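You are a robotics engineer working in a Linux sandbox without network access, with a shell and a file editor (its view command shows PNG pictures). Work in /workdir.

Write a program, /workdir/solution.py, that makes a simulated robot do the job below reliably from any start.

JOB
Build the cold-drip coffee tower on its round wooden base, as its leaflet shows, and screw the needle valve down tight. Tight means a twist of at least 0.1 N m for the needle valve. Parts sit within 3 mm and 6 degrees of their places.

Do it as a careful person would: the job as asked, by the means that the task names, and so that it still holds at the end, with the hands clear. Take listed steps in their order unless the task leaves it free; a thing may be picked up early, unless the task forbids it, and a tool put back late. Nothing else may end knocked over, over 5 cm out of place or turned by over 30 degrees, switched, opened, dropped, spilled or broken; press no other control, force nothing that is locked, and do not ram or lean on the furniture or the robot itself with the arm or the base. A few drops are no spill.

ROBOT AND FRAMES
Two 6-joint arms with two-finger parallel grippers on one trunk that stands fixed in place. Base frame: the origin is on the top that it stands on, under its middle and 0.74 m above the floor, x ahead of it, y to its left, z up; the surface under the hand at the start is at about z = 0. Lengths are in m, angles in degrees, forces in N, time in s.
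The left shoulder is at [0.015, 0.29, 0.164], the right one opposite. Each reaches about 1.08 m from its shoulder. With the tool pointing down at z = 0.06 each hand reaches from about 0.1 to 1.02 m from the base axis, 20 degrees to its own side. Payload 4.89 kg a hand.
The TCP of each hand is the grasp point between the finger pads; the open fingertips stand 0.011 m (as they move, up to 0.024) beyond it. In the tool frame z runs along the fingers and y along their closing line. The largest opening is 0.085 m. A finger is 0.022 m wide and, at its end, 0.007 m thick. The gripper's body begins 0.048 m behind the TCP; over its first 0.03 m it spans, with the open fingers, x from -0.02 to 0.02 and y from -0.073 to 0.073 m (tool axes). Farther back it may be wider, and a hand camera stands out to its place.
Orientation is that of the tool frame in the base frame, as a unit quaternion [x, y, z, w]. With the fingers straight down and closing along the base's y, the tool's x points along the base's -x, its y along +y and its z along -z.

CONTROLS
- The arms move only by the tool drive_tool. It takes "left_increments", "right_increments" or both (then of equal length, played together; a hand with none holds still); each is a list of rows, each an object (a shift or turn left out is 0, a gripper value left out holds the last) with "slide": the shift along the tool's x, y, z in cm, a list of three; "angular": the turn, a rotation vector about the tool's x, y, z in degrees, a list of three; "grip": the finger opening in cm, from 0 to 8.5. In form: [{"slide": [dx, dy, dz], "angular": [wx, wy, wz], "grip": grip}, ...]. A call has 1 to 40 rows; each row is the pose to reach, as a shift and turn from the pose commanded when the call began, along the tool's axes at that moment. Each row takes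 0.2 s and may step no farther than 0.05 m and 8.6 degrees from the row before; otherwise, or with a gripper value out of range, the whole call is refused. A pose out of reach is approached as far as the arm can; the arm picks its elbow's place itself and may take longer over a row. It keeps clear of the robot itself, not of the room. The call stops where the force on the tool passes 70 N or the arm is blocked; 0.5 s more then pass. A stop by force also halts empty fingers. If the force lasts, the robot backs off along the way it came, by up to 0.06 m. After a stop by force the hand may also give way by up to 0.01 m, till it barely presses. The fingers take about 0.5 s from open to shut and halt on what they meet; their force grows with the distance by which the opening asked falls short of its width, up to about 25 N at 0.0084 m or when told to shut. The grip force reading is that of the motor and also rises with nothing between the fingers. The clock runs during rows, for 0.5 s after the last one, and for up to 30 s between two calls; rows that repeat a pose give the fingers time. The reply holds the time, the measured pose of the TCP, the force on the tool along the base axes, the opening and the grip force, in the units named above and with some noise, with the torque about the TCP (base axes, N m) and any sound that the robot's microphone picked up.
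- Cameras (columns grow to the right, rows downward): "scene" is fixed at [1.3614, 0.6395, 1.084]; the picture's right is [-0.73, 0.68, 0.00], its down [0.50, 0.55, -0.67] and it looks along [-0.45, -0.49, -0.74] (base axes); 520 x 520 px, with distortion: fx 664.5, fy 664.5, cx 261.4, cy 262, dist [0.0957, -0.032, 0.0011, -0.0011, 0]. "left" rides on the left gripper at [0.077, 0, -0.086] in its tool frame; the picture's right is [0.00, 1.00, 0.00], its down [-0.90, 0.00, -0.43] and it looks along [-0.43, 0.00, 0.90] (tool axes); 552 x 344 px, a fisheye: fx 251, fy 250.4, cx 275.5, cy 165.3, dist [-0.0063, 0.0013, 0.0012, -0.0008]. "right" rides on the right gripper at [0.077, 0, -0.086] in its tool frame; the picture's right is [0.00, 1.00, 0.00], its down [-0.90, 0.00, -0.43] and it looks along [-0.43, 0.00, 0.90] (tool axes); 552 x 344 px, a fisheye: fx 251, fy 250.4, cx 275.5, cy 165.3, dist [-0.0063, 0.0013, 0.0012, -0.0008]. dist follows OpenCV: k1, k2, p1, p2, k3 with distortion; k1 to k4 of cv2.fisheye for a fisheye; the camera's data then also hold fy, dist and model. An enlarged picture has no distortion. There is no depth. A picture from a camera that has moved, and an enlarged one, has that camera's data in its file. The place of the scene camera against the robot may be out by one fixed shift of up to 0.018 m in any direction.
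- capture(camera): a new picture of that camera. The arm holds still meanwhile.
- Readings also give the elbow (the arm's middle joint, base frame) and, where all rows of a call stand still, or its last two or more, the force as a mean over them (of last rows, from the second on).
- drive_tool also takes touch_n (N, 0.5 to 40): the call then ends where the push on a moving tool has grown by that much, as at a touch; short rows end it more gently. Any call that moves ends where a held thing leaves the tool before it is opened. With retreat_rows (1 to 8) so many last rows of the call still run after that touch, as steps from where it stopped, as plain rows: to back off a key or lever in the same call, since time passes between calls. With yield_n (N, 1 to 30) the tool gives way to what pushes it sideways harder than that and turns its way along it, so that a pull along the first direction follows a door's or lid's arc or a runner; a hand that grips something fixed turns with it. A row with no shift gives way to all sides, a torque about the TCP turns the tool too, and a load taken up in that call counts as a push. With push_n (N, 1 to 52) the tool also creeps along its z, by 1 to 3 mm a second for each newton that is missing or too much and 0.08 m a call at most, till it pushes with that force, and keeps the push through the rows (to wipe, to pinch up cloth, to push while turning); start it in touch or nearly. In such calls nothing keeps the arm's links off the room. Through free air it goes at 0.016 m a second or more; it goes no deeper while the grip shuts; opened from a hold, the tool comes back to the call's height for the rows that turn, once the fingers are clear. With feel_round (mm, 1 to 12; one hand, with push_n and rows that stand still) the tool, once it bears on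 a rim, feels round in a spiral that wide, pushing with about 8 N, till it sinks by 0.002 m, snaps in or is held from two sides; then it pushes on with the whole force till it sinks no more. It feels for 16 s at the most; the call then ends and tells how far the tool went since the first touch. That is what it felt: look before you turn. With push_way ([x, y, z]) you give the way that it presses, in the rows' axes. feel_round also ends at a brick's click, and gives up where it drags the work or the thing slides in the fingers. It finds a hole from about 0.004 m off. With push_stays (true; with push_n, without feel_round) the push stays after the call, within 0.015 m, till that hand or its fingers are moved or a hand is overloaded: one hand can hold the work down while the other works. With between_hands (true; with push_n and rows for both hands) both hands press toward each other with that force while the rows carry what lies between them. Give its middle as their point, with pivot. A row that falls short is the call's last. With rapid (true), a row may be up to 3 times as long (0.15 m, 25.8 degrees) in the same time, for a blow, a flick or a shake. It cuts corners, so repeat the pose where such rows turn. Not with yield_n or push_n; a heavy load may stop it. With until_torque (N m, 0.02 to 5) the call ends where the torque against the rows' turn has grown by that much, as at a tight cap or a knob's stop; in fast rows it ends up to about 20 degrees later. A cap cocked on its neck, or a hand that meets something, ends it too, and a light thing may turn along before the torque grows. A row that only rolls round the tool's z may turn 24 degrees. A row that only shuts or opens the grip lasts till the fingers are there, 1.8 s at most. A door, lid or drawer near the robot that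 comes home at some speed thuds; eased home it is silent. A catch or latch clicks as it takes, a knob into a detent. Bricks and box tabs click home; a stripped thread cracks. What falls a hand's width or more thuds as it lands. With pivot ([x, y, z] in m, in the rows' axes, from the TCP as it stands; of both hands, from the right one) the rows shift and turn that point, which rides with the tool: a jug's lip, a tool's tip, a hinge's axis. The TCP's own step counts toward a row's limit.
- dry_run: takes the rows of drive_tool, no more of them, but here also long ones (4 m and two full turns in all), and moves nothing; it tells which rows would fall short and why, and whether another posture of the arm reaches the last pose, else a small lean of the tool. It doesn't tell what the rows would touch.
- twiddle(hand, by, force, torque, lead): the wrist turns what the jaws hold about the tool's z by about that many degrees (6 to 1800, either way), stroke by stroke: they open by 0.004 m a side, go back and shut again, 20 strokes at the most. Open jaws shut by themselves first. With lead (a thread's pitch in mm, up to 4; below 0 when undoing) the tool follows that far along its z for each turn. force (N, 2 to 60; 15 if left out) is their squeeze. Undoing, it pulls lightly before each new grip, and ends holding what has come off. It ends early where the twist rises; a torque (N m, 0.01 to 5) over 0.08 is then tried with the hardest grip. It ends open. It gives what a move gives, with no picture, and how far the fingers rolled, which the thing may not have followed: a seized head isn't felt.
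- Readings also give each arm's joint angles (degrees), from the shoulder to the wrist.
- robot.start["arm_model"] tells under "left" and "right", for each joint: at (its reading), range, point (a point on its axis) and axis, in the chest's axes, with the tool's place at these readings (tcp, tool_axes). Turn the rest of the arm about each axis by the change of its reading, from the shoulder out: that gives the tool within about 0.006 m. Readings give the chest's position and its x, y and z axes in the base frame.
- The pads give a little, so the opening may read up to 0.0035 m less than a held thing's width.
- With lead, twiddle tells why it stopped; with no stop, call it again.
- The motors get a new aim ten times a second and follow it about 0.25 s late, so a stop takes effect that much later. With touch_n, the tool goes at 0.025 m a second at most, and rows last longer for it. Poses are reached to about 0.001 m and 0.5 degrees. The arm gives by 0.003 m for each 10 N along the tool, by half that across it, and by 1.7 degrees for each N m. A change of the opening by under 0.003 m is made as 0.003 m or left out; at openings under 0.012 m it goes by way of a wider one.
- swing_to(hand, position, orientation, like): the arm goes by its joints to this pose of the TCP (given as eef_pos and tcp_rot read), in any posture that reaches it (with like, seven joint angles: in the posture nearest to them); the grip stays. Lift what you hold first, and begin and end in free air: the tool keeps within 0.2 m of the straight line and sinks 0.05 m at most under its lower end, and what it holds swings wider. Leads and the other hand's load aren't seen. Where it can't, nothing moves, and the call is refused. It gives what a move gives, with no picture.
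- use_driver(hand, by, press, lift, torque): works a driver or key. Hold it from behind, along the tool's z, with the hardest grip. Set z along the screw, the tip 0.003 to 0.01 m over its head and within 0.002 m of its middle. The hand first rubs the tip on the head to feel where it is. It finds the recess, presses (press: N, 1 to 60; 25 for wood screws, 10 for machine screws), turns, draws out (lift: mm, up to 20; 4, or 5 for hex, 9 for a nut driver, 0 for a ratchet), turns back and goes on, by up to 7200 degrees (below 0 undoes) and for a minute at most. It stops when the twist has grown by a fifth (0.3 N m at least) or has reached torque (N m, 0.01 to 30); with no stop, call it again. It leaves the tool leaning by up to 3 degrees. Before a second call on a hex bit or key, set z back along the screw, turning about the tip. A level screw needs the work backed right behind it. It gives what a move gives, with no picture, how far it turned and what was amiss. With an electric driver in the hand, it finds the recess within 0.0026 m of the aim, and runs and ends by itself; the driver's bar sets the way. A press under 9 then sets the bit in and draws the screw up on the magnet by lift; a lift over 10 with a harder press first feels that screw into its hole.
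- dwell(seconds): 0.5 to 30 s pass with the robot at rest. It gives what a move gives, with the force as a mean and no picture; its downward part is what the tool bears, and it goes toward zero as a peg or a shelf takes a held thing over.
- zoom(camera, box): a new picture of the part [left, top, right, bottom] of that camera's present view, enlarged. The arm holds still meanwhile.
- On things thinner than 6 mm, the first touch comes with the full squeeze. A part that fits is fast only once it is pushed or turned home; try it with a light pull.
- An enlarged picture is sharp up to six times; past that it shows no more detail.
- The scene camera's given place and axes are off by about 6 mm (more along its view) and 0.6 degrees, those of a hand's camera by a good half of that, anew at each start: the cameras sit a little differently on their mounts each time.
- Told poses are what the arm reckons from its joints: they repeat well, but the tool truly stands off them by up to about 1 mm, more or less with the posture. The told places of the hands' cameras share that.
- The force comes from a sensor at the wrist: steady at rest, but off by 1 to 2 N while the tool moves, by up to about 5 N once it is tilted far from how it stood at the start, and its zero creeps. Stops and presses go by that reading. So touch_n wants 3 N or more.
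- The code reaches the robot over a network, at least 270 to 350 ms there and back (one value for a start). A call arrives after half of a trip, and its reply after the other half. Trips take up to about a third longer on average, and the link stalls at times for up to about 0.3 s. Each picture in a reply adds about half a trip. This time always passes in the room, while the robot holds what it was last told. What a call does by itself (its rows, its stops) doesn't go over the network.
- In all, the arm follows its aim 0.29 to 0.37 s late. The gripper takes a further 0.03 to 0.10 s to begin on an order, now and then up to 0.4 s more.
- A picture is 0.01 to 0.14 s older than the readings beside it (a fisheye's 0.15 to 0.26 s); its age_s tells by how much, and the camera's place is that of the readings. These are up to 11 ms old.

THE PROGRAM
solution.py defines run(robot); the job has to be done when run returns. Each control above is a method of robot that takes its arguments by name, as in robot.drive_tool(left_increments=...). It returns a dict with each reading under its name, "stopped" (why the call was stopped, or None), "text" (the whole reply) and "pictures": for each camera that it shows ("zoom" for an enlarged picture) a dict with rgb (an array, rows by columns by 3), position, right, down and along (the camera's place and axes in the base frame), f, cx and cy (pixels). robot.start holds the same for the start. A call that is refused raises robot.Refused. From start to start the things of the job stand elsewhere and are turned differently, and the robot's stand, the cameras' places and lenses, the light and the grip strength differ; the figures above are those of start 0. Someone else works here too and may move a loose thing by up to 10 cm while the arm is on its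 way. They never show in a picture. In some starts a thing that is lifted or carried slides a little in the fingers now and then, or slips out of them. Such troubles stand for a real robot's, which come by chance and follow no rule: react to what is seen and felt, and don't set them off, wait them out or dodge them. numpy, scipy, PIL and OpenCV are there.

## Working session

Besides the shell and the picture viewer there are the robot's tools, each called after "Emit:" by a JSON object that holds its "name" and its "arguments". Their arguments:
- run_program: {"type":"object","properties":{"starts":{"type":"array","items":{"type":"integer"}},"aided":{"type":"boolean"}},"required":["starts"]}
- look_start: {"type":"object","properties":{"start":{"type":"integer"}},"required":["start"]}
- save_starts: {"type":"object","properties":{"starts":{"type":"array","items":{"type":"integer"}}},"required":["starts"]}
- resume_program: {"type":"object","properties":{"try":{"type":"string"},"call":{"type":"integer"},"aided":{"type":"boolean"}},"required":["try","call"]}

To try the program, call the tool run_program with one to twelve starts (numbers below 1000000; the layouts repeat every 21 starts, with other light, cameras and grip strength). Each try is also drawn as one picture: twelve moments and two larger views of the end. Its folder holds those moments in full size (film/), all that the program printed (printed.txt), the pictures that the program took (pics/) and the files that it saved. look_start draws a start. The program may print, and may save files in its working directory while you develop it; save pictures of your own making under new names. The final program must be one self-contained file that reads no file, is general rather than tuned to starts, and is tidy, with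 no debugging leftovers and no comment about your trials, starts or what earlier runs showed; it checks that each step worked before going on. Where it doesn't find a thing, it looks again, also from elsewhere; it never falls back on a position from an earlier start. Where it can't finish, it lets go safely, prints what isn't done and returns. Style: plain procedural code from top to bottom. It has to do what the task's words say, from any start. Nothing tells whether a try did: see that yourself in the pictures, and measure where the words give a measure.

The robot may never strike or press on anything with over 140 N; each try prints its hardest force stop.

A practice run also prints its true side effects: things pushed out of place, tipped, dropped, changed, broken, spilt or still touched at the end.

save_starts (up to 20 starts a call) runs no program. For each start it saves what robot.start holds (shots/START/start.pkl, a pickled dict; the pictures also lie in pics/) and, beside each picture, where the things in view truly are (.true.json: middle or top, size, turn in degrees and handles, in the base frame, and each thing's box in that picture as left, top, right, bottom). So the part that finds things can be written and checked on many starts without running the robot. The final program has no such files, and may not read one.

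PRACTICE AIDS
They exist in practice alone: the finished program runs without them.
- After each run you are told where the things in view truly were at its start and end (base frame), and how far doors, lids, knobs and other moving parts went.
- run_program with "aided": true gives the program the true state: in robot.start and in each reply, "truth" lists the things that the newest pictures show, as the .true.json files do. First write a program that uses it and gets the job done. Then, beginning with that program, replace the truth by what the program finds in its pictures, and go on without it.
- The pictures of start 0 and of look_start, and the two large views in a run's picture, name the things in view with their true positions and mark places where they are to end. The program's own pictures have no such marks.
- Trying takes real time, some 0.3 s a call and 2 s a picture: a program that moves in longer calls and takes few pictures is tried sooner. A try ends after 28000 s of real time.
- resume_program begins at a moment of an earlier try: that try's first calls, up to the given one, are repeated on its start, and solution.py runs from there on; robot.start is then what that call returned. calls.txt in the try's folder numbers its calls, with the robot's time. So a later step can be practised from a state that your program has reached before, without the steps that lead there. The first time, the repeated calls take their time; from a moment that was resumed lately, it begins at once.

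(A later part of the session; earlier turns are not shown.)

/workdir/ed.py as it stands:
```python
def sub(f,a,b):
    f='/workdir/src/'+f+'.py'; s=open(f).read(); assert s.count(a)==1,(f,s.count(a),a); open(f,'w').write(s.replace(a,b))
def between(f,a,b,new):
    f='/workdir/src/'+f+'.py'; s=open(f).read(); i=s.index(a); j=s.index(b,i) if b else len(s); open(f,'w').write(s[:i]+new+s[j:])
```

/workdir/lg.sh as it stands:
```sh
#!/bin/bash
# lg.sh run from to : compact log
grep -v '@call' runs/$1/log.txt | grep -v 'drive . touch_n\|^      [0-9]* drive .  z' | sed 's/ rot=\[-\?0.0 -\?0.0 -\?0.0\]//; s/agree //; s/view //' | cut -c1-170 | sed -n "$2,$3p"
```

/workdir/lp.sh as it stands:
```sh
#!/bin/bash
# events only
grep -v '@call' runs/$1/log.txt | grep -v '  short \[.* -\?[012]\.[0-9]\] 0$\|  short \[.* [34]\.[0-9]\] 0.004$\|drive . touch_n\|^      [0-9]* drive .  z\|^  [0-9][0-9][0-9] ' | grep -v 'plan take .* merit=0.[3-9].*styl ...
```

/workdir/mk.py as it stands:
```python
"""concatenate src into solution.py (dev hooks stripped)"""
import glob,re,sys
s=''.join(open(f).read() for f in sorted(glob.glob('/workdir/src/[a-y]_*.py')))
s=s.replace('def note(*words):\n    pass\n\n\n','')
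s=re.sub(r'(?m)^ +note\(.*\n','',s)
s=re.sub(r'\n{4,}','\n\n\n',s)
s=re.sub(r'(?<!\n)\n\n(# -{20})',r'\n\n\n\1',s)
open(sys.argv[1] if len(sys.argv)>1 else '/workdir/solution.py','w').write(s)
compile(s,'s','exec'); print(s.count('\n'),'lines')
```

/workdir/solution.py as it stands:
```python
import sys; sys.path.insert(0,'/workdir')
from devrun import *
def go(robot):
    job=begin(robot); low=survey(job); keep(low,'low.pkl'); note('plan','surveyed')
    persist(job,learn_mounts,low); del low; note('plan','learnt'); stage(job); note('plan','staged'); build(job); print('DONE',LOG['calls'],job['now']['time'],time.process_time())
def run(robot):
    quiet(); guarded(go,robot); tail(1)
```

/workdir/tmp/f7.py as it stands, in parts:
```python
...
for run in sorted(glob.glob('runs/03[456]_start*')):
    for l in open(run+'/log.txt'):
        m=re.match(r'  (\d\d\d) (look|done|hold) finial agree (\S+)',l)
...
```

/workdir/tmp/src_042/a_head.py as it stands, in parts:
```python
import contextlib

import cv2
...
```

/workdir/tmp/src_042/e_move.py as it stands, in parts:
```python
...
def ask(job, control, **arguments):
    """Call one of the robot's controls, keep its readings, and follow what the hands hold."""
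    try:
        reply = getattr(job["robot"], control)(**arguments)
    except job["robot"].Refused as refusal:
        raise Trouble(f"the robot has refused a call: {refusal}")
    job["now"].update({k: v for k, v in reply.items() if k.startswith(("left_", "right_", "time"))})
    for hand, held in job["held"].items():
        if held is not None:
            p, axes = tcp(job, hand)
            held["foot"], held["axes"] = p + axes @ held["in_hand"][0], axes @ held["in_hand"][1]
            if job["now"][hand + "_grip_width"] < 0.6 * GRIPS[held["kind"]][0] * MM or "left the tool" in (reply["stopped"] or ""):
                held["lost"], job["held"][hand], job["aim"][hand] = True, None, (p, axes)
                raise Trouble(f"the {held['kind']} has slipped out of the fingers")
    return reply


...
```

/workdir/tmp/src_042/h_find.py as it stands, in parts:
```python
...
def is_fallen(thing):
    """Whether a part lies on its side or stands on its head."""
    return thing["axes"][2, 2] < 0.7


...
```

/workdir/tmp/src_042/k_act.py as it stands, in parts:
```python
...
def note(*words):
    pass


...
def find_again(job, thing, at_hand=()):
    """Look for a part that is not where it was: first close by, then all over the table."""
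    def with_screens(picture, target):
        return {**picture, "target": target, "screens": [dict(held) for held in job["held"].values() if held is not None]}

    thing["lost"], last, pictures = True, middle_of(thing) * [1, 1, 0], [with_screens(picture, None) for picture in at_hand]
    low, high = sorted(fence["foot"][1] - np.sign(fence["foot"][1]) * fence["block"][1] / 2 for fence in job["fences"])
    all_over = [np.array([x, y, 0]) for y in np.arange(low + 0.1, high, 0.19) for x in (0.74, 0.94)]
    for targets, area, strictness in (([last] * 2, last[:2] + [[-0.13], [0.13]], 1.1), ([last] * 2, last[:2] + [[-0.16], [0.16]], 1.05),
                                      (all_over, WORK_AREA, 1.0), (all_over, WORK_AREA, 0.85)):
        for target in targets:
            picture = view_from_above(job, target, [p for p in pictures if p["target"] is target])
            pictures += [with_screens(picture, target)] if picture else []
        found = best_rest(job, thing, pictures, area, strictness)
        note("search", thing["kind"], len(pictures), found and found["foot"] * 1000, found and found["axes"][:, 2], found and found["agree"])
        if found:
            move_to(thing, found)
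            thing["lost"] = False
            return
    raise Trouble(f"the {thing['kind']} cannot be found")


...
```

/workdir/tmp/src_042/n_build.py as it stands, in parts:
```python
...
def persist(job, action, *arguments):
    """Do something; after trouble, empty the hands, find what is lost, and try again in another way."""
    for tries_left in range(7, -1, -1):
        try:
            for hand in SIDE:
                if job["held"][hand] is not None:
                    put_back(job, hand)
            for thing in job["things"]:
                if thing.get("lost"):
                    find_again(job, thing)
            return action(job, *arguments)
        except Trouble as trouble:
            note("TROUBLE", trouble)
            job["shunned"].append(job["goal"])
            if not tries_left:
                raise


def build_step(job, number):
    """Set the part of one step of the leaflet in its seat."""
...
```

```bash
cd /workdir && grep -H -A3 "TROUBLE.*slipped" runs/0[234]*/log.txt | grep -E "slipped|search" | sed 's/runs\///; s/\/log.txt//; s/has slipped out of the fingers/SLIP/' | cut -c1-120; cat src/b_arm.py src/d_room.py src/g_look.py
```

```text
021_start4:  TROUBLE the carafe SLIP
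021_start4-  search carafe 2 None None
021_start4-  search carafe 4 None None
021_start4:  TROUBLE the filter SLIP
021_start4-  search filter 2 None None
021_start4-  search filter 4 None None
021_start4-  search filter 16 None None
035_start1:  TROUBLE the needle SLIP
035_start1-  search needle 2 [792.1 67.0 5.8] [0.0 0.0 1.0]
036_start11:  TROUBLE the sieve SLIP
036_start11-  search sieve 2 [813.2 -358.8 0.0] [0.0 0.0 1.0] 0.7277
036_start11:  TROUBLE the sieve SLIP
036_start11-  search sieve 2 [809.9 -358.1 0.0] [0.0 0.0 1.0] 0.7462
036_start13:  TROUBLE the finial SLIP
036_start13-  search finial 2 [778.4 369.0 9.0] [0.9 -0.4 0.0] 0.4106
036_start13:  TROUBLE the finial SLIP
036_start13-  search finial 2 None None None
036_start13-  search finial 4 [808.1 449.9 9.0] [0.4 0.9 0.0] 0.5112
040_start13:  TROUBLE the finial SLIP
040_start13-  search finial 2 None None None
040_start17:  TROUBLE the sieve SLIP
040_start17-  search sieve 1 [820.2 -8.9 168.0] [0.0 0.0 1.0] 0.503
040_start17:  TROUBLE the vessel SLIP
040_start17-  search vessel 2 [838.7 -157.8 0.0] [0.0 0.0 1.0] 0.5988
042_start12:  TROUBLE the carafe SLIP
042_start12-  search carafe 2 [712.7 200.0 0.0] [0.0 0.0 1.0] 0.6912
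042_start2:  TROUBLE the ring SLIP
042_start2-  search ring 2 [812.9 251.4 0.0] [0.0 0.0 1.0] 0.5702
042_start7:  TROUBLE the chamber SLIP
042_start7-  search chamber 2 [936.4 75.6 0.0] [0.0 0.0 1.0] 0.6083
042_start7:  TROUBLE the lid SLIP
042_start7-  search lid 2 [827.6 -245.9 0.0] [0.0 0.0 1.0] 0.5927

# ---------------------------------------------------------------- the arms

JOINT_LIMITS = np.array([[-100, 100], [-60, 105], [14, 155], [-60, 265], [15, 165], [-172, 172]], float)
CAMERA_IN_TOOL = np.array([0.077, 0.0, -0.086])


def tool_axes(heading, lean):
    """Tool orientations with a level closing line: the camera stands opposite to the heading,
    and the fingers lean toward the heading (degrees)."""
    heading, lean = np.broadcast_arrays(heading, lean)
    angles = np.stack([heading, 180.0 - lean], -1)
    return Rotation.from_euler("ZY", angles, degrees=True).as_matrix()


def joints_for(hand, p, axes):
    """Joint angles (degrees) for TCP poses, elbow up; NaN where a pose is out of reach."""
    p, axes = np.atleast_2d(p), np.reshape(axes, (-1, 3, 3))
    s, x, z = SIDE[hand], axes[:, :, 0], axes[:, :, 2]
    d = p - 0.242 * z - [0.06, 0.42 * s, 0.164]
    turn = np.arctan2(d[:, 1], d[:, 0]) + s * np.arcsin(np.minimum(0.134 / np.hypot(d[:, 0], d[:, 1]), 1))
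    out = np.c_[np.cos(turn), np.sin(turn), 0 * turn]
    pitch = np.arctan2(-(z * out).sum(1), -z[:, 2])
    link = np.cos(pitch)[:, None] * out - np.sin(pitch)[:, None] * UP
    r, h = ((d - 0.1 * link) * out).sum(1), (d - 0.1 * link)[:, 2]
    bend = np.arccos(np.clip((r * r + h * h - 0.425**2 - 0.392**2) / (2 * 0.425 * 0.392), -1, 1))
    lift = np.arctan2(r, h) - np.arctan2(0.392 * np.sin(bend), 0.425 + 0.392 * np.cos(bend))
    swing = np.pi / 2 + np.arcsin(np.clip(s * (z * np.cross(UP, out)).sum(1), -1, 1))
    roll = -s * np.arctan2((np.cross(-link, x) * z).sum(1), (-link * x).sum(1))
    q = np.degrees(np.c_[-s * turn, lift, bend, lift + bend - pitch, swing, roll])
    q[:, 3] = (q[:, 3] + 76) % 360 - 76
    q[((q < JOINT_LIMITS[:, 0]) | (q > JOINT_LIMITS[:, 1])).any(1)] = np.nan
    return q


def arm_at(hand, q):
    """TCP places, tool axes, and the balls (middles, radii) that wrap the arm's links."""
    s, a = SIDE[hand], np.radians(np.atleast_2d(q))[:, :, None]
    out = np.cos(a[:, 0]) * [1, 0, 0] - s * np.sin(a[:, 0]) * [0, 1, 0]
    inward = -s * np.cross(UP, out)
    foot = np.array([0.06, 0.42 * s, 0.164]) + 0.007 * inward
    elbow = foot + 0.425 * (np.sin(a[:, 1]) * out + np.cos(a[:, 1]) * UP)
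    wrist = elbow + 0.392 * (np.sin(a[:, 1] + a[:, 2]) * out + np.cos(a[:, 1] + a[:, 2]) * UP)
    pitch = a[:, 1] + a[:, 2] - a[:, 3]
    link = np.cos(pitch) * out - np.sin(pitch) * UP
    z = -np.sin(a[:, 4]) * (np.sin(pitch) * out + np.cos(pitch) * UP) + np.cos(a[:, 4]) * inward
    x = -np.cos(a[:, 5]) * link + s * np.sin(a[:, 5]) * np.cross(z, link)
    second = wrist + 0.127 * inward
    third = second + 0.1 * link
    tubes = [(0.6 * elbow + 0.4 * foot + 0.131 * inward, elbow + 0.131 * inward, np.linspace(0.075, 0.088, 6)),
             (elbow + 0.1 * inward, elbow + 0.03 * inward, np.linspace(0.08, 0.065, 3)),
             (elbow, wrist, np.interp(np.linspace(0, 392, 28), [73, 102, 116, 275, 350, 392], [62, 45, 39, 39, 55, 66]) * MM),
             (wrist + 0.025 * inward, second, np.linspace(0.06, 0.046, 6)),
             (second - 0.02 * link, third, np.full(6, 0.046)),
             (third - 0.02 * z, third + 0.12 * z, np.linspace(0.048, 0.042, 8))]
    middles = [u[:, None] + (v - u)[:, None] * np.linspace(0, 1, len(r))[:, None] for u, v, r in tubes]
    radii = np.concatenate([r for _, _, r in tubes])
    return third + 0.242 * z, np.stack([x, np.cross(z, x), z], -1), np.concatenate(middles, 1), radii


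def fingertip(opening):
    """How far the fingertips stand beyond the TCP."""
    return np.sqrt(0.0575**2 - (opening / 2 - 0.0057)**2) - 0.033


def gripper_balls(opening):
    """Balls (x, y, z, radius in the tool frame) that wrap the fingers, the gripper's body and the camera."""
    y, tip = opening / 2, fingertip(opening)
    swing = np.arctan2(0.037, 0.044) - np.arcsin((y - 0.0057) / 0.0575)
    knuckle = np.array([0.0306 + 0.0317 * np.cos(swing - 0.119), -0.0835 + 0.0317 * np.sin(swing - 0.119)])
    side = [(x, y + 0.004, tip - d, 0.004) for x in (-0.007, 0, 0.007) for d in (0.004, 0.012, 0.02, 0.028, 0.036)]
    side += [(x, y + d, tip, 0) for x in (-0.011, 0.011) for d in (0, 0.007)]
    for x in (-1, 1):
        side += [(0.002 * x, y + 0.008, tip - 0.022, 0.006), (0.004 * x, y + 0.011, tip - 0.034, 0.008)]
        for t in (0, 0.5, 1):
            side.append((0.012 * x, (1 - t) * (y + 0.0075) + t * 0.0132, (1 - t) * (tip - 0.0445) - t * 0.0775, 0.008))
        for t in (0, 0.33, 0.67, 1):
            side.append((0.004 * x, *((1 - t) * np.array([y + 0.0255, tip - 0.051]) + t * knuckle), 0.011))
    side += [(0, 0.016, -0.069, 0.021), (0, 0.035, -0.085, 0.018), (0.083, 0.009, -0.1, 0.024)]
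    side = np.array(side)
    body = [(0, 0, -0.097, 0.037), (0, 0, -0.12, 0.039), (0.055, 0, -0.115, 0.02)]
    body += [(-0.05, 0, z, 0.02) for z in (-0.069, -0.085, -0.1)]
    return np.vstack([side, side * [1, -1, 1, 1], body])


# ---------------------------------------------------------------- keeping clear

ARMS_APART = 0.005
JOINT_WEIGHTS = np.array([1.0, 1.0, 0.7, 0.4, 0.4, 0.2])


def turned(angle):
    """The turn about the vertical by so many degrees."""
    return Rotation.from_euler("z", angle, degrees=True).as_matrix()


def hypot(a, b):
    return np.sqrt(a * a + b * b)


def own_places(thing, points):
    """The x, y and z of points in a thing's own frame."""
    turned_back = np.float32(thing["axes"].T) @ np.float32(points).reshape(-1, 3).T
    return (turned_back - np.float32(thing["foot"] @ thing["axes"])[:, None]).reshape(3, *points.shape[:-1])


def leaflet_gap(leaflet, points):
    """Distance to the wedge that a standing leaflet and its props fill."""
    x, y, z = own_places(leaflet, points)
    z, across = z - (LEAFLET_HEIGHT + 0.006), np.inf
    for foot in (LEAFLET_LEAN, LEAFLET_LEAN - LEAFLET_FOOT):
        out, down = np.float32([foot, -LEAFLET_HEIGHT] / hypot(foot, LEAFLET_HEIGHT))
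        along = np.maximum(x * out + z * down, 0)
        across = np.minimum(across, hypot(x - along * out, z - along * down))
    depth = -z / LEAFLET_HEIGHT
    outside = (x > depth * LEAFLET_LEAN) | (x < depth * (LEAFLET_LEAN - LEAFLET_FOOT))
    return hypot(outside * across, np.maximum(abs(y) - RADIUS["leaflet"], 0))


def thing_gap(thing, points):
    """Distance to a part, or to a block such as the rack."""
    x, y, z = own_places(thing, points)
    if "block" in thing:
        beyond = np.array([abs(v) - float(size) / 2 for v, size in zip((x, y, z - float(thing["block"][2]) / 2), thing["block"])])
        return np.sqrt((beyond.clip(0)**2).sum(0)) + np.minimum(beyond.max(0), 0)
    table = DISTANCES[thing["kind"]]
    r, z = hypot(x, y) * 2000, z * 2000 + 20
    column, row = np.minimum(r, table.shape[1] - 1), np.clip(z, 0, table.shape[0] - 1)
    return table.take(np.int32(row + 0.5) * table.shape[1] + np.int32(column + 0.5)) + hypot(r - column, z - row) * (0.8 / 2000)


def held_balls(kind, foot, axes):
    """Points (as balls of no radius) on the outside of a part that has this pose in the tool frame."""
    profile, points = np.array(PROFILES[kind]) * MM, []
    for a, b in zip(profile, profile[1:]):
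        if b[1] > a[1] + 0.003 or a[1] == b[1] == 0:
            for r, z in np.linspace(b, a, 1 if a[1] == b[1] else 2 + int((b[1] - a[1]) / 0.022)):
                around = np.linspace(0, 2 * np.pi, int(np.clip(r / 0.002, 5, 24)), endpoint=False)
                points.append(np.c_[r * np.cos(around), r * np.sin(around), z + 0 * around])
    points = np.vstack(points) @ axes.T + foot
    return np.c_[points, np.zeros(len(points))]


def balls_gap(things, points, radii):
    """For each pose, the least distance from its balls to the things that are anywhere near."""
    least, points, radii = np.full(len(points), 1.0), np.float32(points), np.float32(radii)
    spots = np.ascontiguousarray(points[:, ::3].transpose(1, 0, 2))
    low, high = spots.min(0) - radii.max() - 0.045, spots.max(0) + radii.max() + 0.045
    for thing in things:
        size = np.array(thing["block"]) if "block" in thing else np.array([2 * RADIUS[thing["kind"]]] * 2 + [HEIGHT[thing["kind"]]])
        middle, half = thing["foot"] + thing["axes"][:, 2] * size[2] / 2, abs(thing["axes"]) @ size / 2
        near = np.flatnonzero(((middle + half > low) & (middle - half < high)).all(1))
        if len(near):
            gap = leaflet_gap if thing.get("kind") == "leaflet" else thing_gap
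            least[near] = np.minimum(least[near], (gap(thing, points[near]) - radii).min(1))
    return least


def is_held(job, thing):
    return any(thing is held for held in job["held"].values())


def parking(hand):
    """The pose in which a hand is out of the other's way."""
    return np.array([0.42, 0.62 * SIDE[hand], 0.46]), tool_axes(0, 0)


def body_of(hand, q, balls):
    """For each posture, the middles and radii of the balls round an arm's links and then round its hand."""
    p, axes, links, radii = arm_at(hand, q)
    return np.concatenate([links, p[:, None] + balls[:, :3] @ axes.transpose(0, 2, 1)], 1), np.r_[radii, balls[:, 3]]


def gap_between(ours, theirs, stride=1):
    """The distance from each of our bodies to the first of theirs."""
    a, b = np.float32(ours[0][:, ::stride]), np.float32(theirs[0][0, ::stride])
    apart = np.sqrt(abs((a**2).sum(-1)[..., None] - 2 * a @ b.T + (b**2).sum(1)))
    return ((apart - np.float32(theirs[1][::stride])).min(2) - ours[1][::stride]).min(1)


def clearances(job, hand, q, balls, skip=(), parked=True):
    """For each posture: the arm's and the hand's distance to everything, and the hand's to the table."""
    body = body_of(hand, q, balls)
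    links, radii, tool = body[0][:, :-len(balls)], body[1][:-len(balls)], body[0][:, -len(balls):]
    things = [t for t in job["things"] + job["blocks"] + job["fences"] if not (is_held(job, t) or t.get("lost") or any(t is s for s in skip))]
    arm = np.min([balls_gap(things, links[:, 24:], radii[24:]), balls_gap(job["leaflets"], links, radii), (links[..., 2] - radii).min(1)], 0)
    near = np.minimum(balls_gap(things, tool, balls[:, 3]), balls_gap(job["leaflets"], tool[:, ::3], balls[::3, 3]) - 0.005)
    other = OTHER[hand]
    theirs = body_of(other, joints_for(other, *parking(other)) if parked else posture(job, other), hand_balls(job, other))
    arm = np.minimum(arm, gap_between(body, theirs, 5) - 0.05 if parked else gap_between(body, theirs) - ARMS_APART)
    return arm, near, (tool[..., 2] - balls[:, 3]).min(1)


def hand_balls(job, hand, opening=None):
    """Balls round the hand and what it holds."""
    balls = gripper_balls(job["now"][hand + "_grip_width"] if opening is None else opening)
    held = job["held"][hand]
    return balls if held is None else np.vstack([balls, held_balls(held["kind"], *held["in_hand"])])


def posture(job, hand):
    return np.delete(np.array(job["now"][hand + "_joint angles"], float), 2)


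def between(a, b, step=2.0):
    """Postures along the straight way from one to another."""
    count = int(np.max(abs(b - a) * [1.5, 1.5, 1, 0.6, 0.6, 0.25]) / step) + 2
    return a + (b - a) * np.linspace(0, 1, count)[:, None]


def shortest_way(nodes, tolls, is_clear):
    """The cheapest way from the first posture to the second over clear steps between near ones, or None."""
    length = np.linalg.norm((nodes[:, None] - nodes) * JOINT_WEIGHTS, axis=-1) + 1
    near = length <= np.sort(length, 1)[:, min(12, len(nodes) - 1), None]
    price = length * (tolls[:, None] + tolls)
    cost, passed = price * (near | near.T), set()
    for _ in range(150):
        (to_go, before), way = dijkstra(cost, indices=1, return_predecessors=True), [0]
        if before[0] < 0:
            return None
        while way[-1] != 1:
            way.append(before[way[-1]])
        for a, b in zip(way, way[1:]):
            if (a, b) not in passed and not is_clear(nodes[a], nodes[b]):
                cost[a, b] = cost[b, a] = 0
                break
            passed.add((a, b))
        else:
            route = [0]
            while route[-1] != 1:
                here, ahead = route[-1], way[way.index(route[-1]) + 1:]
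                route.append(next(k for k in ahead[::-1] if k == ahead[0] or price[here, k] < to_go[here] - to_go[k] and is_clear(nodes[here], nodes[k])))
            return list(nodes[route])
    return None


def postures_round(hand, ends, spread, low, random):
    """Random postures round the straight way between two, and on request as many again that keep the hand low."""
    share = np.r_[random.uniform(0, 1, 120), np.arange(100) % 2][:, None]
    sizes = spread * np.r_[np.ones(120), np.geomspace(0.08, 1, 100)][:, None]
    straight_on, changes = ends[0] + share * (ends[1] - ends[0]), sizes * random.normal(0, [4, 8, 10, 14, 7, 20], (len(share), 6))
    nodes = straight_on + changes + sizes * [0, -14, 0, -8, 0, 0]
    if low:
        start, goal = arm_at(hand, ends)[0]
        places = start + share * (goal - start) + sizes * random.normal(0, 0.07, (len(share), 3))
        places[:, 2] = min(start[2], goal[2]) + random.exponential(0.04 + 0.3 * abs(goal[2] - start[2]), len(share))
        nodes = np.vstack([nodes, joints_for(hand, places, arm_at(hand, straight_on + changes)[1])])
    return np.clip(nodes[np.isfinite(nodes[:, 0])], JOINT_LIMITS[:, 0] + [1, 1, 4, 1, 8, 1], JOINT_LIMITS[:, 1] - [1, 1, 1, 1, 8, 1])


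def find_route(job, hand, goal, balls):
    """Postures to pass through on a clear way to the goal, or None. The margin grows with the distance from both ends.
    A part is kept low for as long as may be, so that it does not bounce far if it slips."""
    ends, random, low = np.array([posture(job, hand), goal]), np.random.default_rng(0), job["held"][hand] is not None
    at_ends = np.min(clearances(job, hand, ends, balls, parked=False), 0)

    def spare(q):
        away = np.linalg.norm((q[:, None] - ends) * JOINT_WEIGHTS, axis=-1)
        needed = np.minimum(margin, (at_ends - 0.002 + margin / 20 * away).min(1))
        return np.min(clearances(job, hand, q, balls, parked=False), 0) - needed

    def is_clear(a, b):
        return spare(between(a, b)).min() >= 0

    for margin, spread in ((0.025, 0.7), (0.025, 1.5), (0.018, 1.0), (0.012, 0.7), (0.012, 2.0)) if at_ends[1] > -0.003 else ():
        if not (low and np.ptp(arm_at(hand, ends)[0][:, 2]) > 0.06) and is_clear(*ends):
            return list(ends)
        nodes = postures_round(hand, ends, spread, low, random)
        nodes = np.vstack([ends, nodes[spare(nodes) > 0.002]])
        heights = arm_at(hand, nodes)[0][:, 2]
        route = shortest_way(nodes, 1 + low * (heights - heights.min()) / 0.03, is_clear)
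        if route is not None:
            return route
    return None


def look(job, hand, target, radius):
    """An enlarged picture from a hand's camera, round a point."""
    lens, (p, axes) = job["robot"].start["pictures"][hand], tcp(job, hand)
    seen = (target - p - axes @ CAMERA_IN_TOOL) @ axes @ CAMERA_AXES
    off_axis = np.hypot(*seen[:2]) + 1e-9
    middle = lens["f"] * np.arctan2(off_axis, seen[2]) * seen[:2] / off_axis + [lens["cx"], lens["cy"]]
    size = np.array(lens["rgb"].shape[1::-1])
    half = np.clip(lens["f"] * np.arctan(radius / np.linalg.norm(seen)), 40, [215, size[1] / 2])
    middle = np.clip(middle, half, size - half)
    reply = ask(job, "zoom", camera=hand, box=[*(middle - half).tolist(), *(middle + half).tolist()])
    picture = develop(reply["pictures"]["zoom"], hand, tcp(job, hand), job["now"][hand + "_grip_width"])
    remount(picture, job["mount"][hand])
    return picture
```

```bash
cd /workdir && cat > /tmp/e1.py <<'EOF'
import sys; sys.path.insert(0,'/workdir')
from ed import *
sub('n_build','''            note("TROUBLE", trouble)
            job["shunned"].append(job["goal"])
            if not tries_left:
                raise
''','''            if not tries_left:
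                raise
            print(f"Trying again, because {trouble}.")
            job["shunned"].append(job["goal"])
''')
sub('k_act','''            thing["lost"] = False
            return
''','''            thing["lost"] = False
            print(f"The {thing['kind']} is found{', fallen over' * bool(is_fallen(thing))}.")
            return
''')
sub('a_head','import contextlib\n','''"""Build the cold-drip coffee tower in the order of its leaflet and screw the needle valve tight.

The hands' cameras find the parts by fitting their outlines. Every grasp and every way is checked against a model of the arms
and of the table. Parts that no hand can take where they stand are first carried nearer, or slid nearer with the needle's tip.
Each part is looked at before it is taken, in the fingers, and in its seat. Lengths are in m unless said otherwise.
"""
import contextlib
''')
EOF
python3 /tmp/e1.py && grep -n "def is_fallen" -A3 src/*.py && sed -i 's/TROUBLE/Trying again/' lp.sh lg.sh; ./py mk.py && python3 -m pyflakes solution.py 2>/dev/null | head; grep -n "note(" solution.py | head
```

```text
src/h_find.py:104:def is_fallen(thing):
src/h_find.py-105-    """Whether a part lies on its side or stands on its head."""
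src/h_find.py-106-    return thing["axes"][2, 2] < 0.7
src/h_find.py-107-
1897 lines
```

Emit:
{"name": "run_program", "arguments": {"starts": [22,29,32,36,39,40]}}

```text
start 22: the program ran to its end; ended at 2207 s after 954 calls; force stops 0; side effects: none; picture: runs/043_start22/film.png
truly, at the start (base frame, m): tower base middle [0.864, 0.204, 0.01], turned 102.0 degrees; tower post middle [0.791, 0.031, 0.07], turned 92.0 degrees; tower post middle [0.75, -0.096, 0.07], turned 92.0 degrees; tower post middle [0.749, -0.054, 0.07], turned 92.0 degrees; tower post middle [0.747, -0.012, 0.07], turned 92.0 degrees; tower post middle [0.745, 0.03, 0.07], turned 92.0 degrees; tower post middle [0.744, 0.072, 0.07], turned 92.0 degrees; brass finial middle [0.894, -0.127, 0.013], turned -111.0 degrees; brass finial middle [0.836, -0.028, 0.009], turned -88.0 degrees; brass finial middle [0.934, 0.064, 0.013], turned -129.0 degrees; tower ring middle [0.979, 0.467, 0.01], turned 16.0 degrees; tower ring middle [0.782, 0.545, 0.01], turned 97.0 degrees; small carafe middle [0.722, 0.373, 0.036], turned 101.0 degrees; drip funnel middle [0.934, 0.34, 0.009], turned 1.0 degrees; amber coffee chamber middle [0.83, 0.375, 0.033], turned 93.0 degrees; stemmed filter middle [0.861, 0.069, 0.027], turned -110.0 degrees
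truly, at the end (base frame, m): tower base middle [0.864, 0.204, 0.01], turned 102.0 degrees; tower post middle [0.811, 0.193, 0.182], turned 95.0 degrees; tower post middle [0.901, 0.164, 0.068], turned 123.0 degrees; tower post middle [0.882, 0.256, 0.068], turned 95.0 degrees; tower post middle [0.81, 0.193, 0.068], turned 93.0 degrees; tower post middle [0.901, 0.163, 0.182], turned 175.0 degrees; tower post middle [0.882, 0.256, 0.182], turned 135.0 degrees; brass finial middle [0.811, 0.194, 0.254], turned -104.0 degrees; brass finial middle [0.882, 0.256, 0.254], turned 0.0 degrees; brass finial middle [0.901, 0.163, 0.254], turned -28.0 degrees; tower ring middle [0.865, 0.205, 0.24], turned -18.0 degrees; tower ring middle [0.864, 0.204, 0.125], turned 102.0 degrees; small carafe middle [0.864, 0.204, 0.052], turned 103.0 degrees; drip funnel middle [0.865, 0.204, 0.09], turned 3.0 degrees; amber coffee chamber middle [0.865, 0.204, 0.14], turned 135.0 degrees; stemmed filter middle [0.865, 0.203, 0.138], turned -136.0 degrees
Trying again, because the needle has slipped out of the fingers.
The needle is found.
The sieve is found.
The sieve is found.
The sieve is found.
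The sieve is found.
The sieve is found.
Trying again, because the finial has slipped out of the fingers.
The finial is found, fallen over.
The lid is found.
Trying again, because the lid has moved.
The lid is found.
The lid is found.
The lid is found.
The tower is built and the needle valve is tight.

start 29: the program ran to its end; ended at 1383 s after 615 calls; force stops 0; side effects: none; picture: runs/043_start29/film.png
truly, at the start (base frame, m): tower base middle [0.859, 0.176, 0.01], turned -89.0 degrees; tower post middle [0.727, 0.001, 0.07], turned 91.0 degrees; tower post middle [0.684, -0.127, 0.07], turned 91.0 degrees; tower post middle [0.683, -0.085, 0.07], turned 91.0 degrees; tower post middle [0.682, -0.043, 0.07], turned 91.0 degrees; tower post middle [0.681, -0.001, 0.07], turned 91.0 degrees; tower post middle [0.68, 0.041, 0.07], turned 91.0 degrees; brass finial middle [0.799, -0.153, 0.013], turned 8.0 degrees; brass finial middle [1.002, -0.106, 0.013], turned 39.0 degrees; brass finial middle [0.871, -0.155, 0.013], turned -6.0 degrees; tower ring middle [0.922, 0.504, 0.01], turned 176.0 degrees; tower ring middle [0.755, 0.535, 0.01], turned -86.0 degrees; small carafe middle [0.793, 0.315, 0.036], turned 59.0 degrees; drip funnel middle [0.934, 0.303, 0.009], turned -88.0 degrees; amber coffee chamber middle [0.729, 0.418, 0.033], turned -178.0 degrees; stemmed filter middle [0.714, 0.182, 0.027], turned -59.0 degrees
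truly, at the end (base frame, m): tower base middle [0.859, 0.176, 0.01], turned -89.0 degrees; tower post middle [0.831, 0.223, 0.182], turned 92.0 degrees; tower post middle [0.913, 0.177, 0.068], turned 143.0 degrees; tower post middle [0.832, 0.128, 0.068], turned 94.0 degrees; tower post middle [0.83, 0.223, 0.067], turned 93.0 degrees; tower post middle [0.913, 0.177, 0.182], turned -37.0 degrees; tower post middle [0.832, 0.128, 0.182], turned 51.0 degrees; brass finial middle [0.913, 0.177, 0.254], turned 140.0 degrees; brass finial middle [0.831, 0.223, 0.254], turned 25.0 degrees; brass finial middle [0.832, 0.128, 0.254], turned -77.0 degrees; tower ring middle [0.859, 0.176, 0.125], turned 151.0 degrees; tower ring middle [0.858, 0.176, 0.24], turned 151.0 degrees; small carafe middle [0.858, 0.176, 0.052], turned 60.0 degrees; drip funnel middle [0.859, 0.175, 0.09], turned -88.0 degrees; amber coffee chamber middle [0.859, 0.176, 0.14], turned -137.0 degrees; stemmed filter middle [0.859, 0.176, 0.138], turned 163.0 degrees
The tower is built and the needle valve is tight.

start 32: the program ran to its end; ended at 1311 s after 598 calls; force stops 0; side effects: none; picture: runs/043_start32/film.png
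truly, at the start (base frame, m): tower base middle [0.961, 0.014, 0.01], turned -174.0 degrees; tower post middle [0.734, -0.186, 0.07], turned 89.0 degrees; tower post middle [0.685, -0.312, 0.07], turned 89.0 degrees; tower post middle [0.686, -0.27, 0.07], turned 89.0 degrees; tower post middle [0.687, -0.228, 0.07], turned 89.0 degrees; tower post middle [0.688, -0.186, 0.07], turned 89.0 degrees; tower post middle [0.689, -0.144, 0.07], turned 89.0 degrees; brass finial middle [0.978, -0.189, 0.013], turned 40.0 degrees; brass finial middle [0.795, -0.032, 0.013], turned 98.0 degrees; brass finial middle [0.779, 0.001, 0.013], turned 110.0 degrees; tower ring middle [0.905, 0.393, 0.01], turned -174.0 degrees; tower ring middle [0.736, 0.341, 0.01], turned -174.0 degrees; small carafe middle [0.729, 0.164, 0.036], turned 37.0 degrees; drip funnel middle [0.94, 0.138, 0.009], turned 174.0 degrees; amber coffee chamber middle [0.823, 0.067, 0.033], turned -6.0 degrees; stemmed filter middle [0.924, -0.137, 0.027], turned 101.0 degrees
truly, at the end (base frame, m): tower base middle [0.948, 0.015, 0.01], turned -170.0 degrees; tower post middle [0.897, 0.034, 0.182], turned 139.0 degrees; tower post middle [0.958, -0.038, 0.068], turned 30.0 degrees; tower post middle [0.958, -0.038, 0.182], turned -42.0 degrees; tower post middle [0.897, 0.034, 0.068], turned 119.0 degrees; tower post middle [0.99, 0.051, 0.068], turned 162.0 degrees; tower post middle [0.991, 0.05, 0.182], turned 166.0 degrees; brass finial middle [0.897, 0.034, 0.254], turned -17.0 degrees; brass finial middle [0.957, -0.039, 0.254], turned 145.0 degrees; brass finial middle [0.99, 0.05, 0.254], turned 165.0 degrees; tower ring middle [0.948, 0.015, 0.24], turned 70.0 degrees; tower ring middle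 [0.948, 0.015, 0.125], turned 70.0 degrees; small carafe middle [0.949, 0.016, 0.052], turned 152.0 degrees; drip funnel middle [0.949, 0.015, 0.09], turned -175.0 degrees; amber coffee chamber middle [0.949, 0.015, 0.14], turned 44.0 degrees; stemmed filter middle [0.949, 0.014, 0.138], turned 70.0 degrees
The finial is found.
Trying again, because the funnel has slipped out of the fingers.
The funnel is found.
The tower is built and the needle valve is tight.

start 36: the program ran to its end; ended at 1610 s after 731 calls; force stops 0; side effects: none; picture: runs/043_start36/film.png
truly, at the start (base frame, m): tower base middle [0.794, 0.226, 0.01], turned -100.0 degrees; tower post middle [0.783, 0.057, 0.07], turned 90.0 degrees; tower post middle [0.737, -0.069, 0.07], turned 90.0 degrees; tower post middle [0.737, -0.027, 0.07], turned 90.0 degrees; tower post middle [0.737, 0.015, 0.07], turned 90.0 degrees; tower post middle [0.737, 0.057, 0.07], turned 90.0 degrees; tower post middle [0.737, 0.099, 0.07], turned 90.0 degrees; brass finial middle [0.825, -0.024, 0.013], turned -68.0 degrees; brass finial middle [0.739, -0.163, 0.013], turned -170.0 degrees; brass finial middle [0.953, 0.086, 0.013], turned -20.0 degrees; tower ring middle [0.96, 0.5, 0.01], turned -168.0 degrees; tower ring middle [0.784, 0.538, 0.01], turned 89.0 degrees; small carafe middle [0.792, 0.4, 0.036], turned 111.0 degrees; drip funnel middle [0.901, 0.359, 0.009], turned 102.0 degrees; amber coffee chamber middle [1.019, 0.257, 0.033], turned 166.0 degrees; stemmed filter middle [1.018, 0.124, 0.027], turned 166.0 degrees
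truly, at the end (base frame, m): tower base middle [0.794, 0.226, 0.01], turned -100.0 degrees; tower post middle [0.758, 0.186, 0.182], turned 88.0 degrees; tower post middle [0.848, 0.217, 0.067], turned 91.0 degrees; tower post middle [0.776, 0.279, 0.068], turned 90.0 degrees; tower post middle [0.758, 0.185, 0.068], turned 89.0 degrees; tower post middle [0.848, 0.217, 0.182], turned 89.0 degrees; tower post middle [0.776, 0.279, 0.182], turned 88.0 degrees; brass finial middle [0.758, 0.185, 0.254], turned -127.0 degrees; brass finial middle [0.776, 0.279, 0.254], turned 99.0 degrees; brass finial middle [0.848, 0.217, 0.254], turned 121.0 degrees; tower ring middle [0.794, 0.227, 0.125], turned 139.0 degrees; tower ring middle [0.794, 0.227, 0.24], turned 139.0 degrees; small carafe middle [0.794, 0.226, 0.052], turned 110.0 degrees; drip funnel middle [0.794, 0.226, 0.09], turned 102.0 degrees; amber coffee chamber middle [0.794, 0.227, 0.14], turned 157.0 degrees; stemmed filter middle [0.794, 0.228, 0.138], turned 172.0 degrees
Trying again, because the needle has not stayed in its place.
The vessel is found, fallen over.
Trying again, because no clear way for the left hand.
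Trying again, because no clear way for the left hand.
Trying again, because no clear way for the left hand.
Trying again, because no clear way for the left hand.
The tower is built and the needle valve is tight.

start 39: the program ran to its end; ended at 1549 s after 802 calls; force stops 0; side effects: none; picture: runs/043_start39/film.png
truly, at the start (base frame, m): tower base middle [0.87, 0.14, 0.01], turned 90.0 degrees; tower post middle [0.785, -0.041, 0.07], turned 87.0 degrees; tower post middle [0.733, -0.164, 0.07], turned 87.0 degrees; tower post middle [0.735, -0.122, 0.07], turned 87.0 degrees; tower post middle [0.737, -0.08, 0.07], turned 87.0 degrees; tower post middle [0.739, -0.038, 0.07], turned 87.0 degrees; tower post middle [0.741, 0.004, 0.07], turned 87.0 degrees; brass finial middle [0.839, -0.027, 0.013], turned 10.0 degrees; brass finial middle [0.859, -0.157, 0.013], turned -133.0 degrees; brass finial middle [0.771, 0.075, 0.013], turned -118.0 degrees; tower ring middle [1.005, 0.467, 0.01], turned -72.0 degrees; tower ring middle [0.804, 0.534, 0.01], turned 6.0 degrees; small carafe middle [0.771, 0.314, 0.036], turned 132.0 degrees; drip funnel middle [1.048, 0.125, 0.009], turned 3.0 degrees; amber coffee chamber middle [0.951, 0.286, 0.033], turned -37.0 degrees; stemmed filter middle [0.911, -0.043, 0.027], turned 86.0 degrees
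truly, at the end (base frame, m): tower base middle [0.87, 0.14, 0.01], turned 90.0 degrees; tower post middle [0.898, 0.093, 0.182], turned 168.0 degrees; tower post middle [0.815, 0.139, 0.183], turned 88.0 degrees; tower post middle [0.897, 0.188, 0.068], turned 98.0 degrees; tower post middle [0.897, 0.093, 0.068], turned 134.0 degrees; tower post middle [0.815, 0.14, 0.068], turned 88.0 degrees; tower post middle [0.897, 0.188, 0.182], turned 178.0 degrees; brass finial middle [0.898, 0.093, 0.254], turned -166.0 degrees; brass finial middle [0.828, -0.209, 0.009], turned 115.0 degrees; brass finial middle [0.897, 0.188, 0.254], turned -45.0 degrees; tower ring middle [0.87, 0.14, 0.24], turned -29.0 degrees; tower ring middle [0.87, 0.14, 0.125], turned -29.0 degrees; small carafe middle [0.87, 0.14, 0.052], turned 142.0 degrees; drip funnel middle [0.87, 0.14, 0.09], turned 16.0 degrees; amber coffee chamber middle [0.87, 0.14, 0.14], turned -36.0 degrees; stemmed filter middle [0.871, 0.14, 0.138], turned 86.0 degrees
The funnel is found.
Trying again, because the post does not go home.
Trying again, because the finial has slipped out of the fingers.
The finial is found, fallen over.
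Trying again, because the finial has slipped out of the fingers.
The finial is found.
The finial is found.
Trying again, because the finial has moved.
The finial is found.
Trying again, because the finial has moved.
The finial is found.
Trying again, because the finial has moved.
The finial is found.
Trying again, because the finial has moved.
The finial is found.
Trying again, because the finial has moved.
The finial is found.
Stopped because the finial has moved. Not done: setting the finial, setting the vessel, setting the lid, setting the needle, tightening the needle valve.

start 40: the program ran to its end; ended at 1413 s after 616 calls; force stops 0; side effects: none; picture: runs/043_start40/film.png
truly, at the start (base frame, m): tower base middle [0.866, 0.125, 0.01], turned 87.0 degrees; tower post middle [0.783, -0.043, 0.07], turned 90.0 degrees; tower post middle [0.737, -0.169, 0.07], turned 90.0 degrees; tower post middle [0.737, -0.127, 0.07], turned 90.0 degrees; tower post middle [0.737, -0.085, 0.07], turned 90.0 degrees; tower post middle [0.737, -0.043, 0.07], turned 90.0 degrees; tower post middle [0.737, -0.001, 0.07], turned 90.0 degrees; brass finial middle [0.751, 0.049, 0.013], turned -160.0 degrees; brass finial middle [0.792, -0.244, 0.009], turned -155.0 degrees; brass finial middle [0.886, -0.232, 0.013], turned -120.0 degrees; tower ring middle [0.961, 0.457, 0.01], turned -178.0 degrees; tower ring middle [0.793, 0.45, 0.01], turned 171.0 degrees; small carafe middle [0.756, 0.309, 0.036], turned 93.0 degrees; drip funnel middle [1.002, 0.143, 0.009], turned 86.0 degrees; amber coffee chamber middle [0.979, 0.288, 0.033], turned 151.0 degrees; stemmed filter middle [0.984, 0.066, 0.027], turned 35.0 degrees
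truly, at the end (base frame, m): tower base middle [0.866, 0.125, 0.01], turned 87.0 degrees; tower post middle [0.891, 0.076, 0.182], turned 167.0 degrees; tower post middle [0.812, 0.128, 0.182], turned -44.0 degrees; tower post middle [0.896, 0.171, 0.068], turned 96.0 degrees; tower post middle [0.89, 0.077, 0.068], turned 147.0 degrees; tower post middle [0.811, 0.129, 0.068], turned 87.0 degrees; tower post middle [0.896, 0.171, 0.182], turned 166.0 degrees; brass finial middle [0.896, 0.171, 0.254], turned 56.0 degrees; brass finial middle [0.811, 0.128, 0.254], turned -148.0 degrees; brass finial middle [0.891, 0.077, 0.254], turned -162.0 degrees; tower ring middle [0.866, 0.125, 0.125], turned -153.0 degrees; tower ring middle [0.866, 0.126, 0.24], turned 87.0 degrees; small carafe middle [0.866, 0.126, 0.052], turned 110.0 degrees; drip funnel middle [0.866, 0.126, 0.09], turned 88.0 degrees; amber coffee chamber middle [0.867, 0.125, 0.14], turned 137.0 degrees; stemmed filter middle [0.866, 0.125, 0.138], turned 138.0 degrees
The finial is found, fallen over.
Trying again, because the finial has moved.
Trying again, because the needle has not stayed in its place.
Trying again, because the needle has moved.
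Trying again, because the lid has slipped out of the fingers.
The lid is found.
Trying again, because the needle has not stayed in its place.
Trying again, because the lid is out of reach.
Trying again, because the lid is out of reach.
Trying again, because the lid is out of reach.
Trying again, because the lid is out of reach.
Trying again, because the lid is out of reach.
Stopped because the lid is out of reach. Not done: setting the lid, setting the needle, tightening the needle valve.
```

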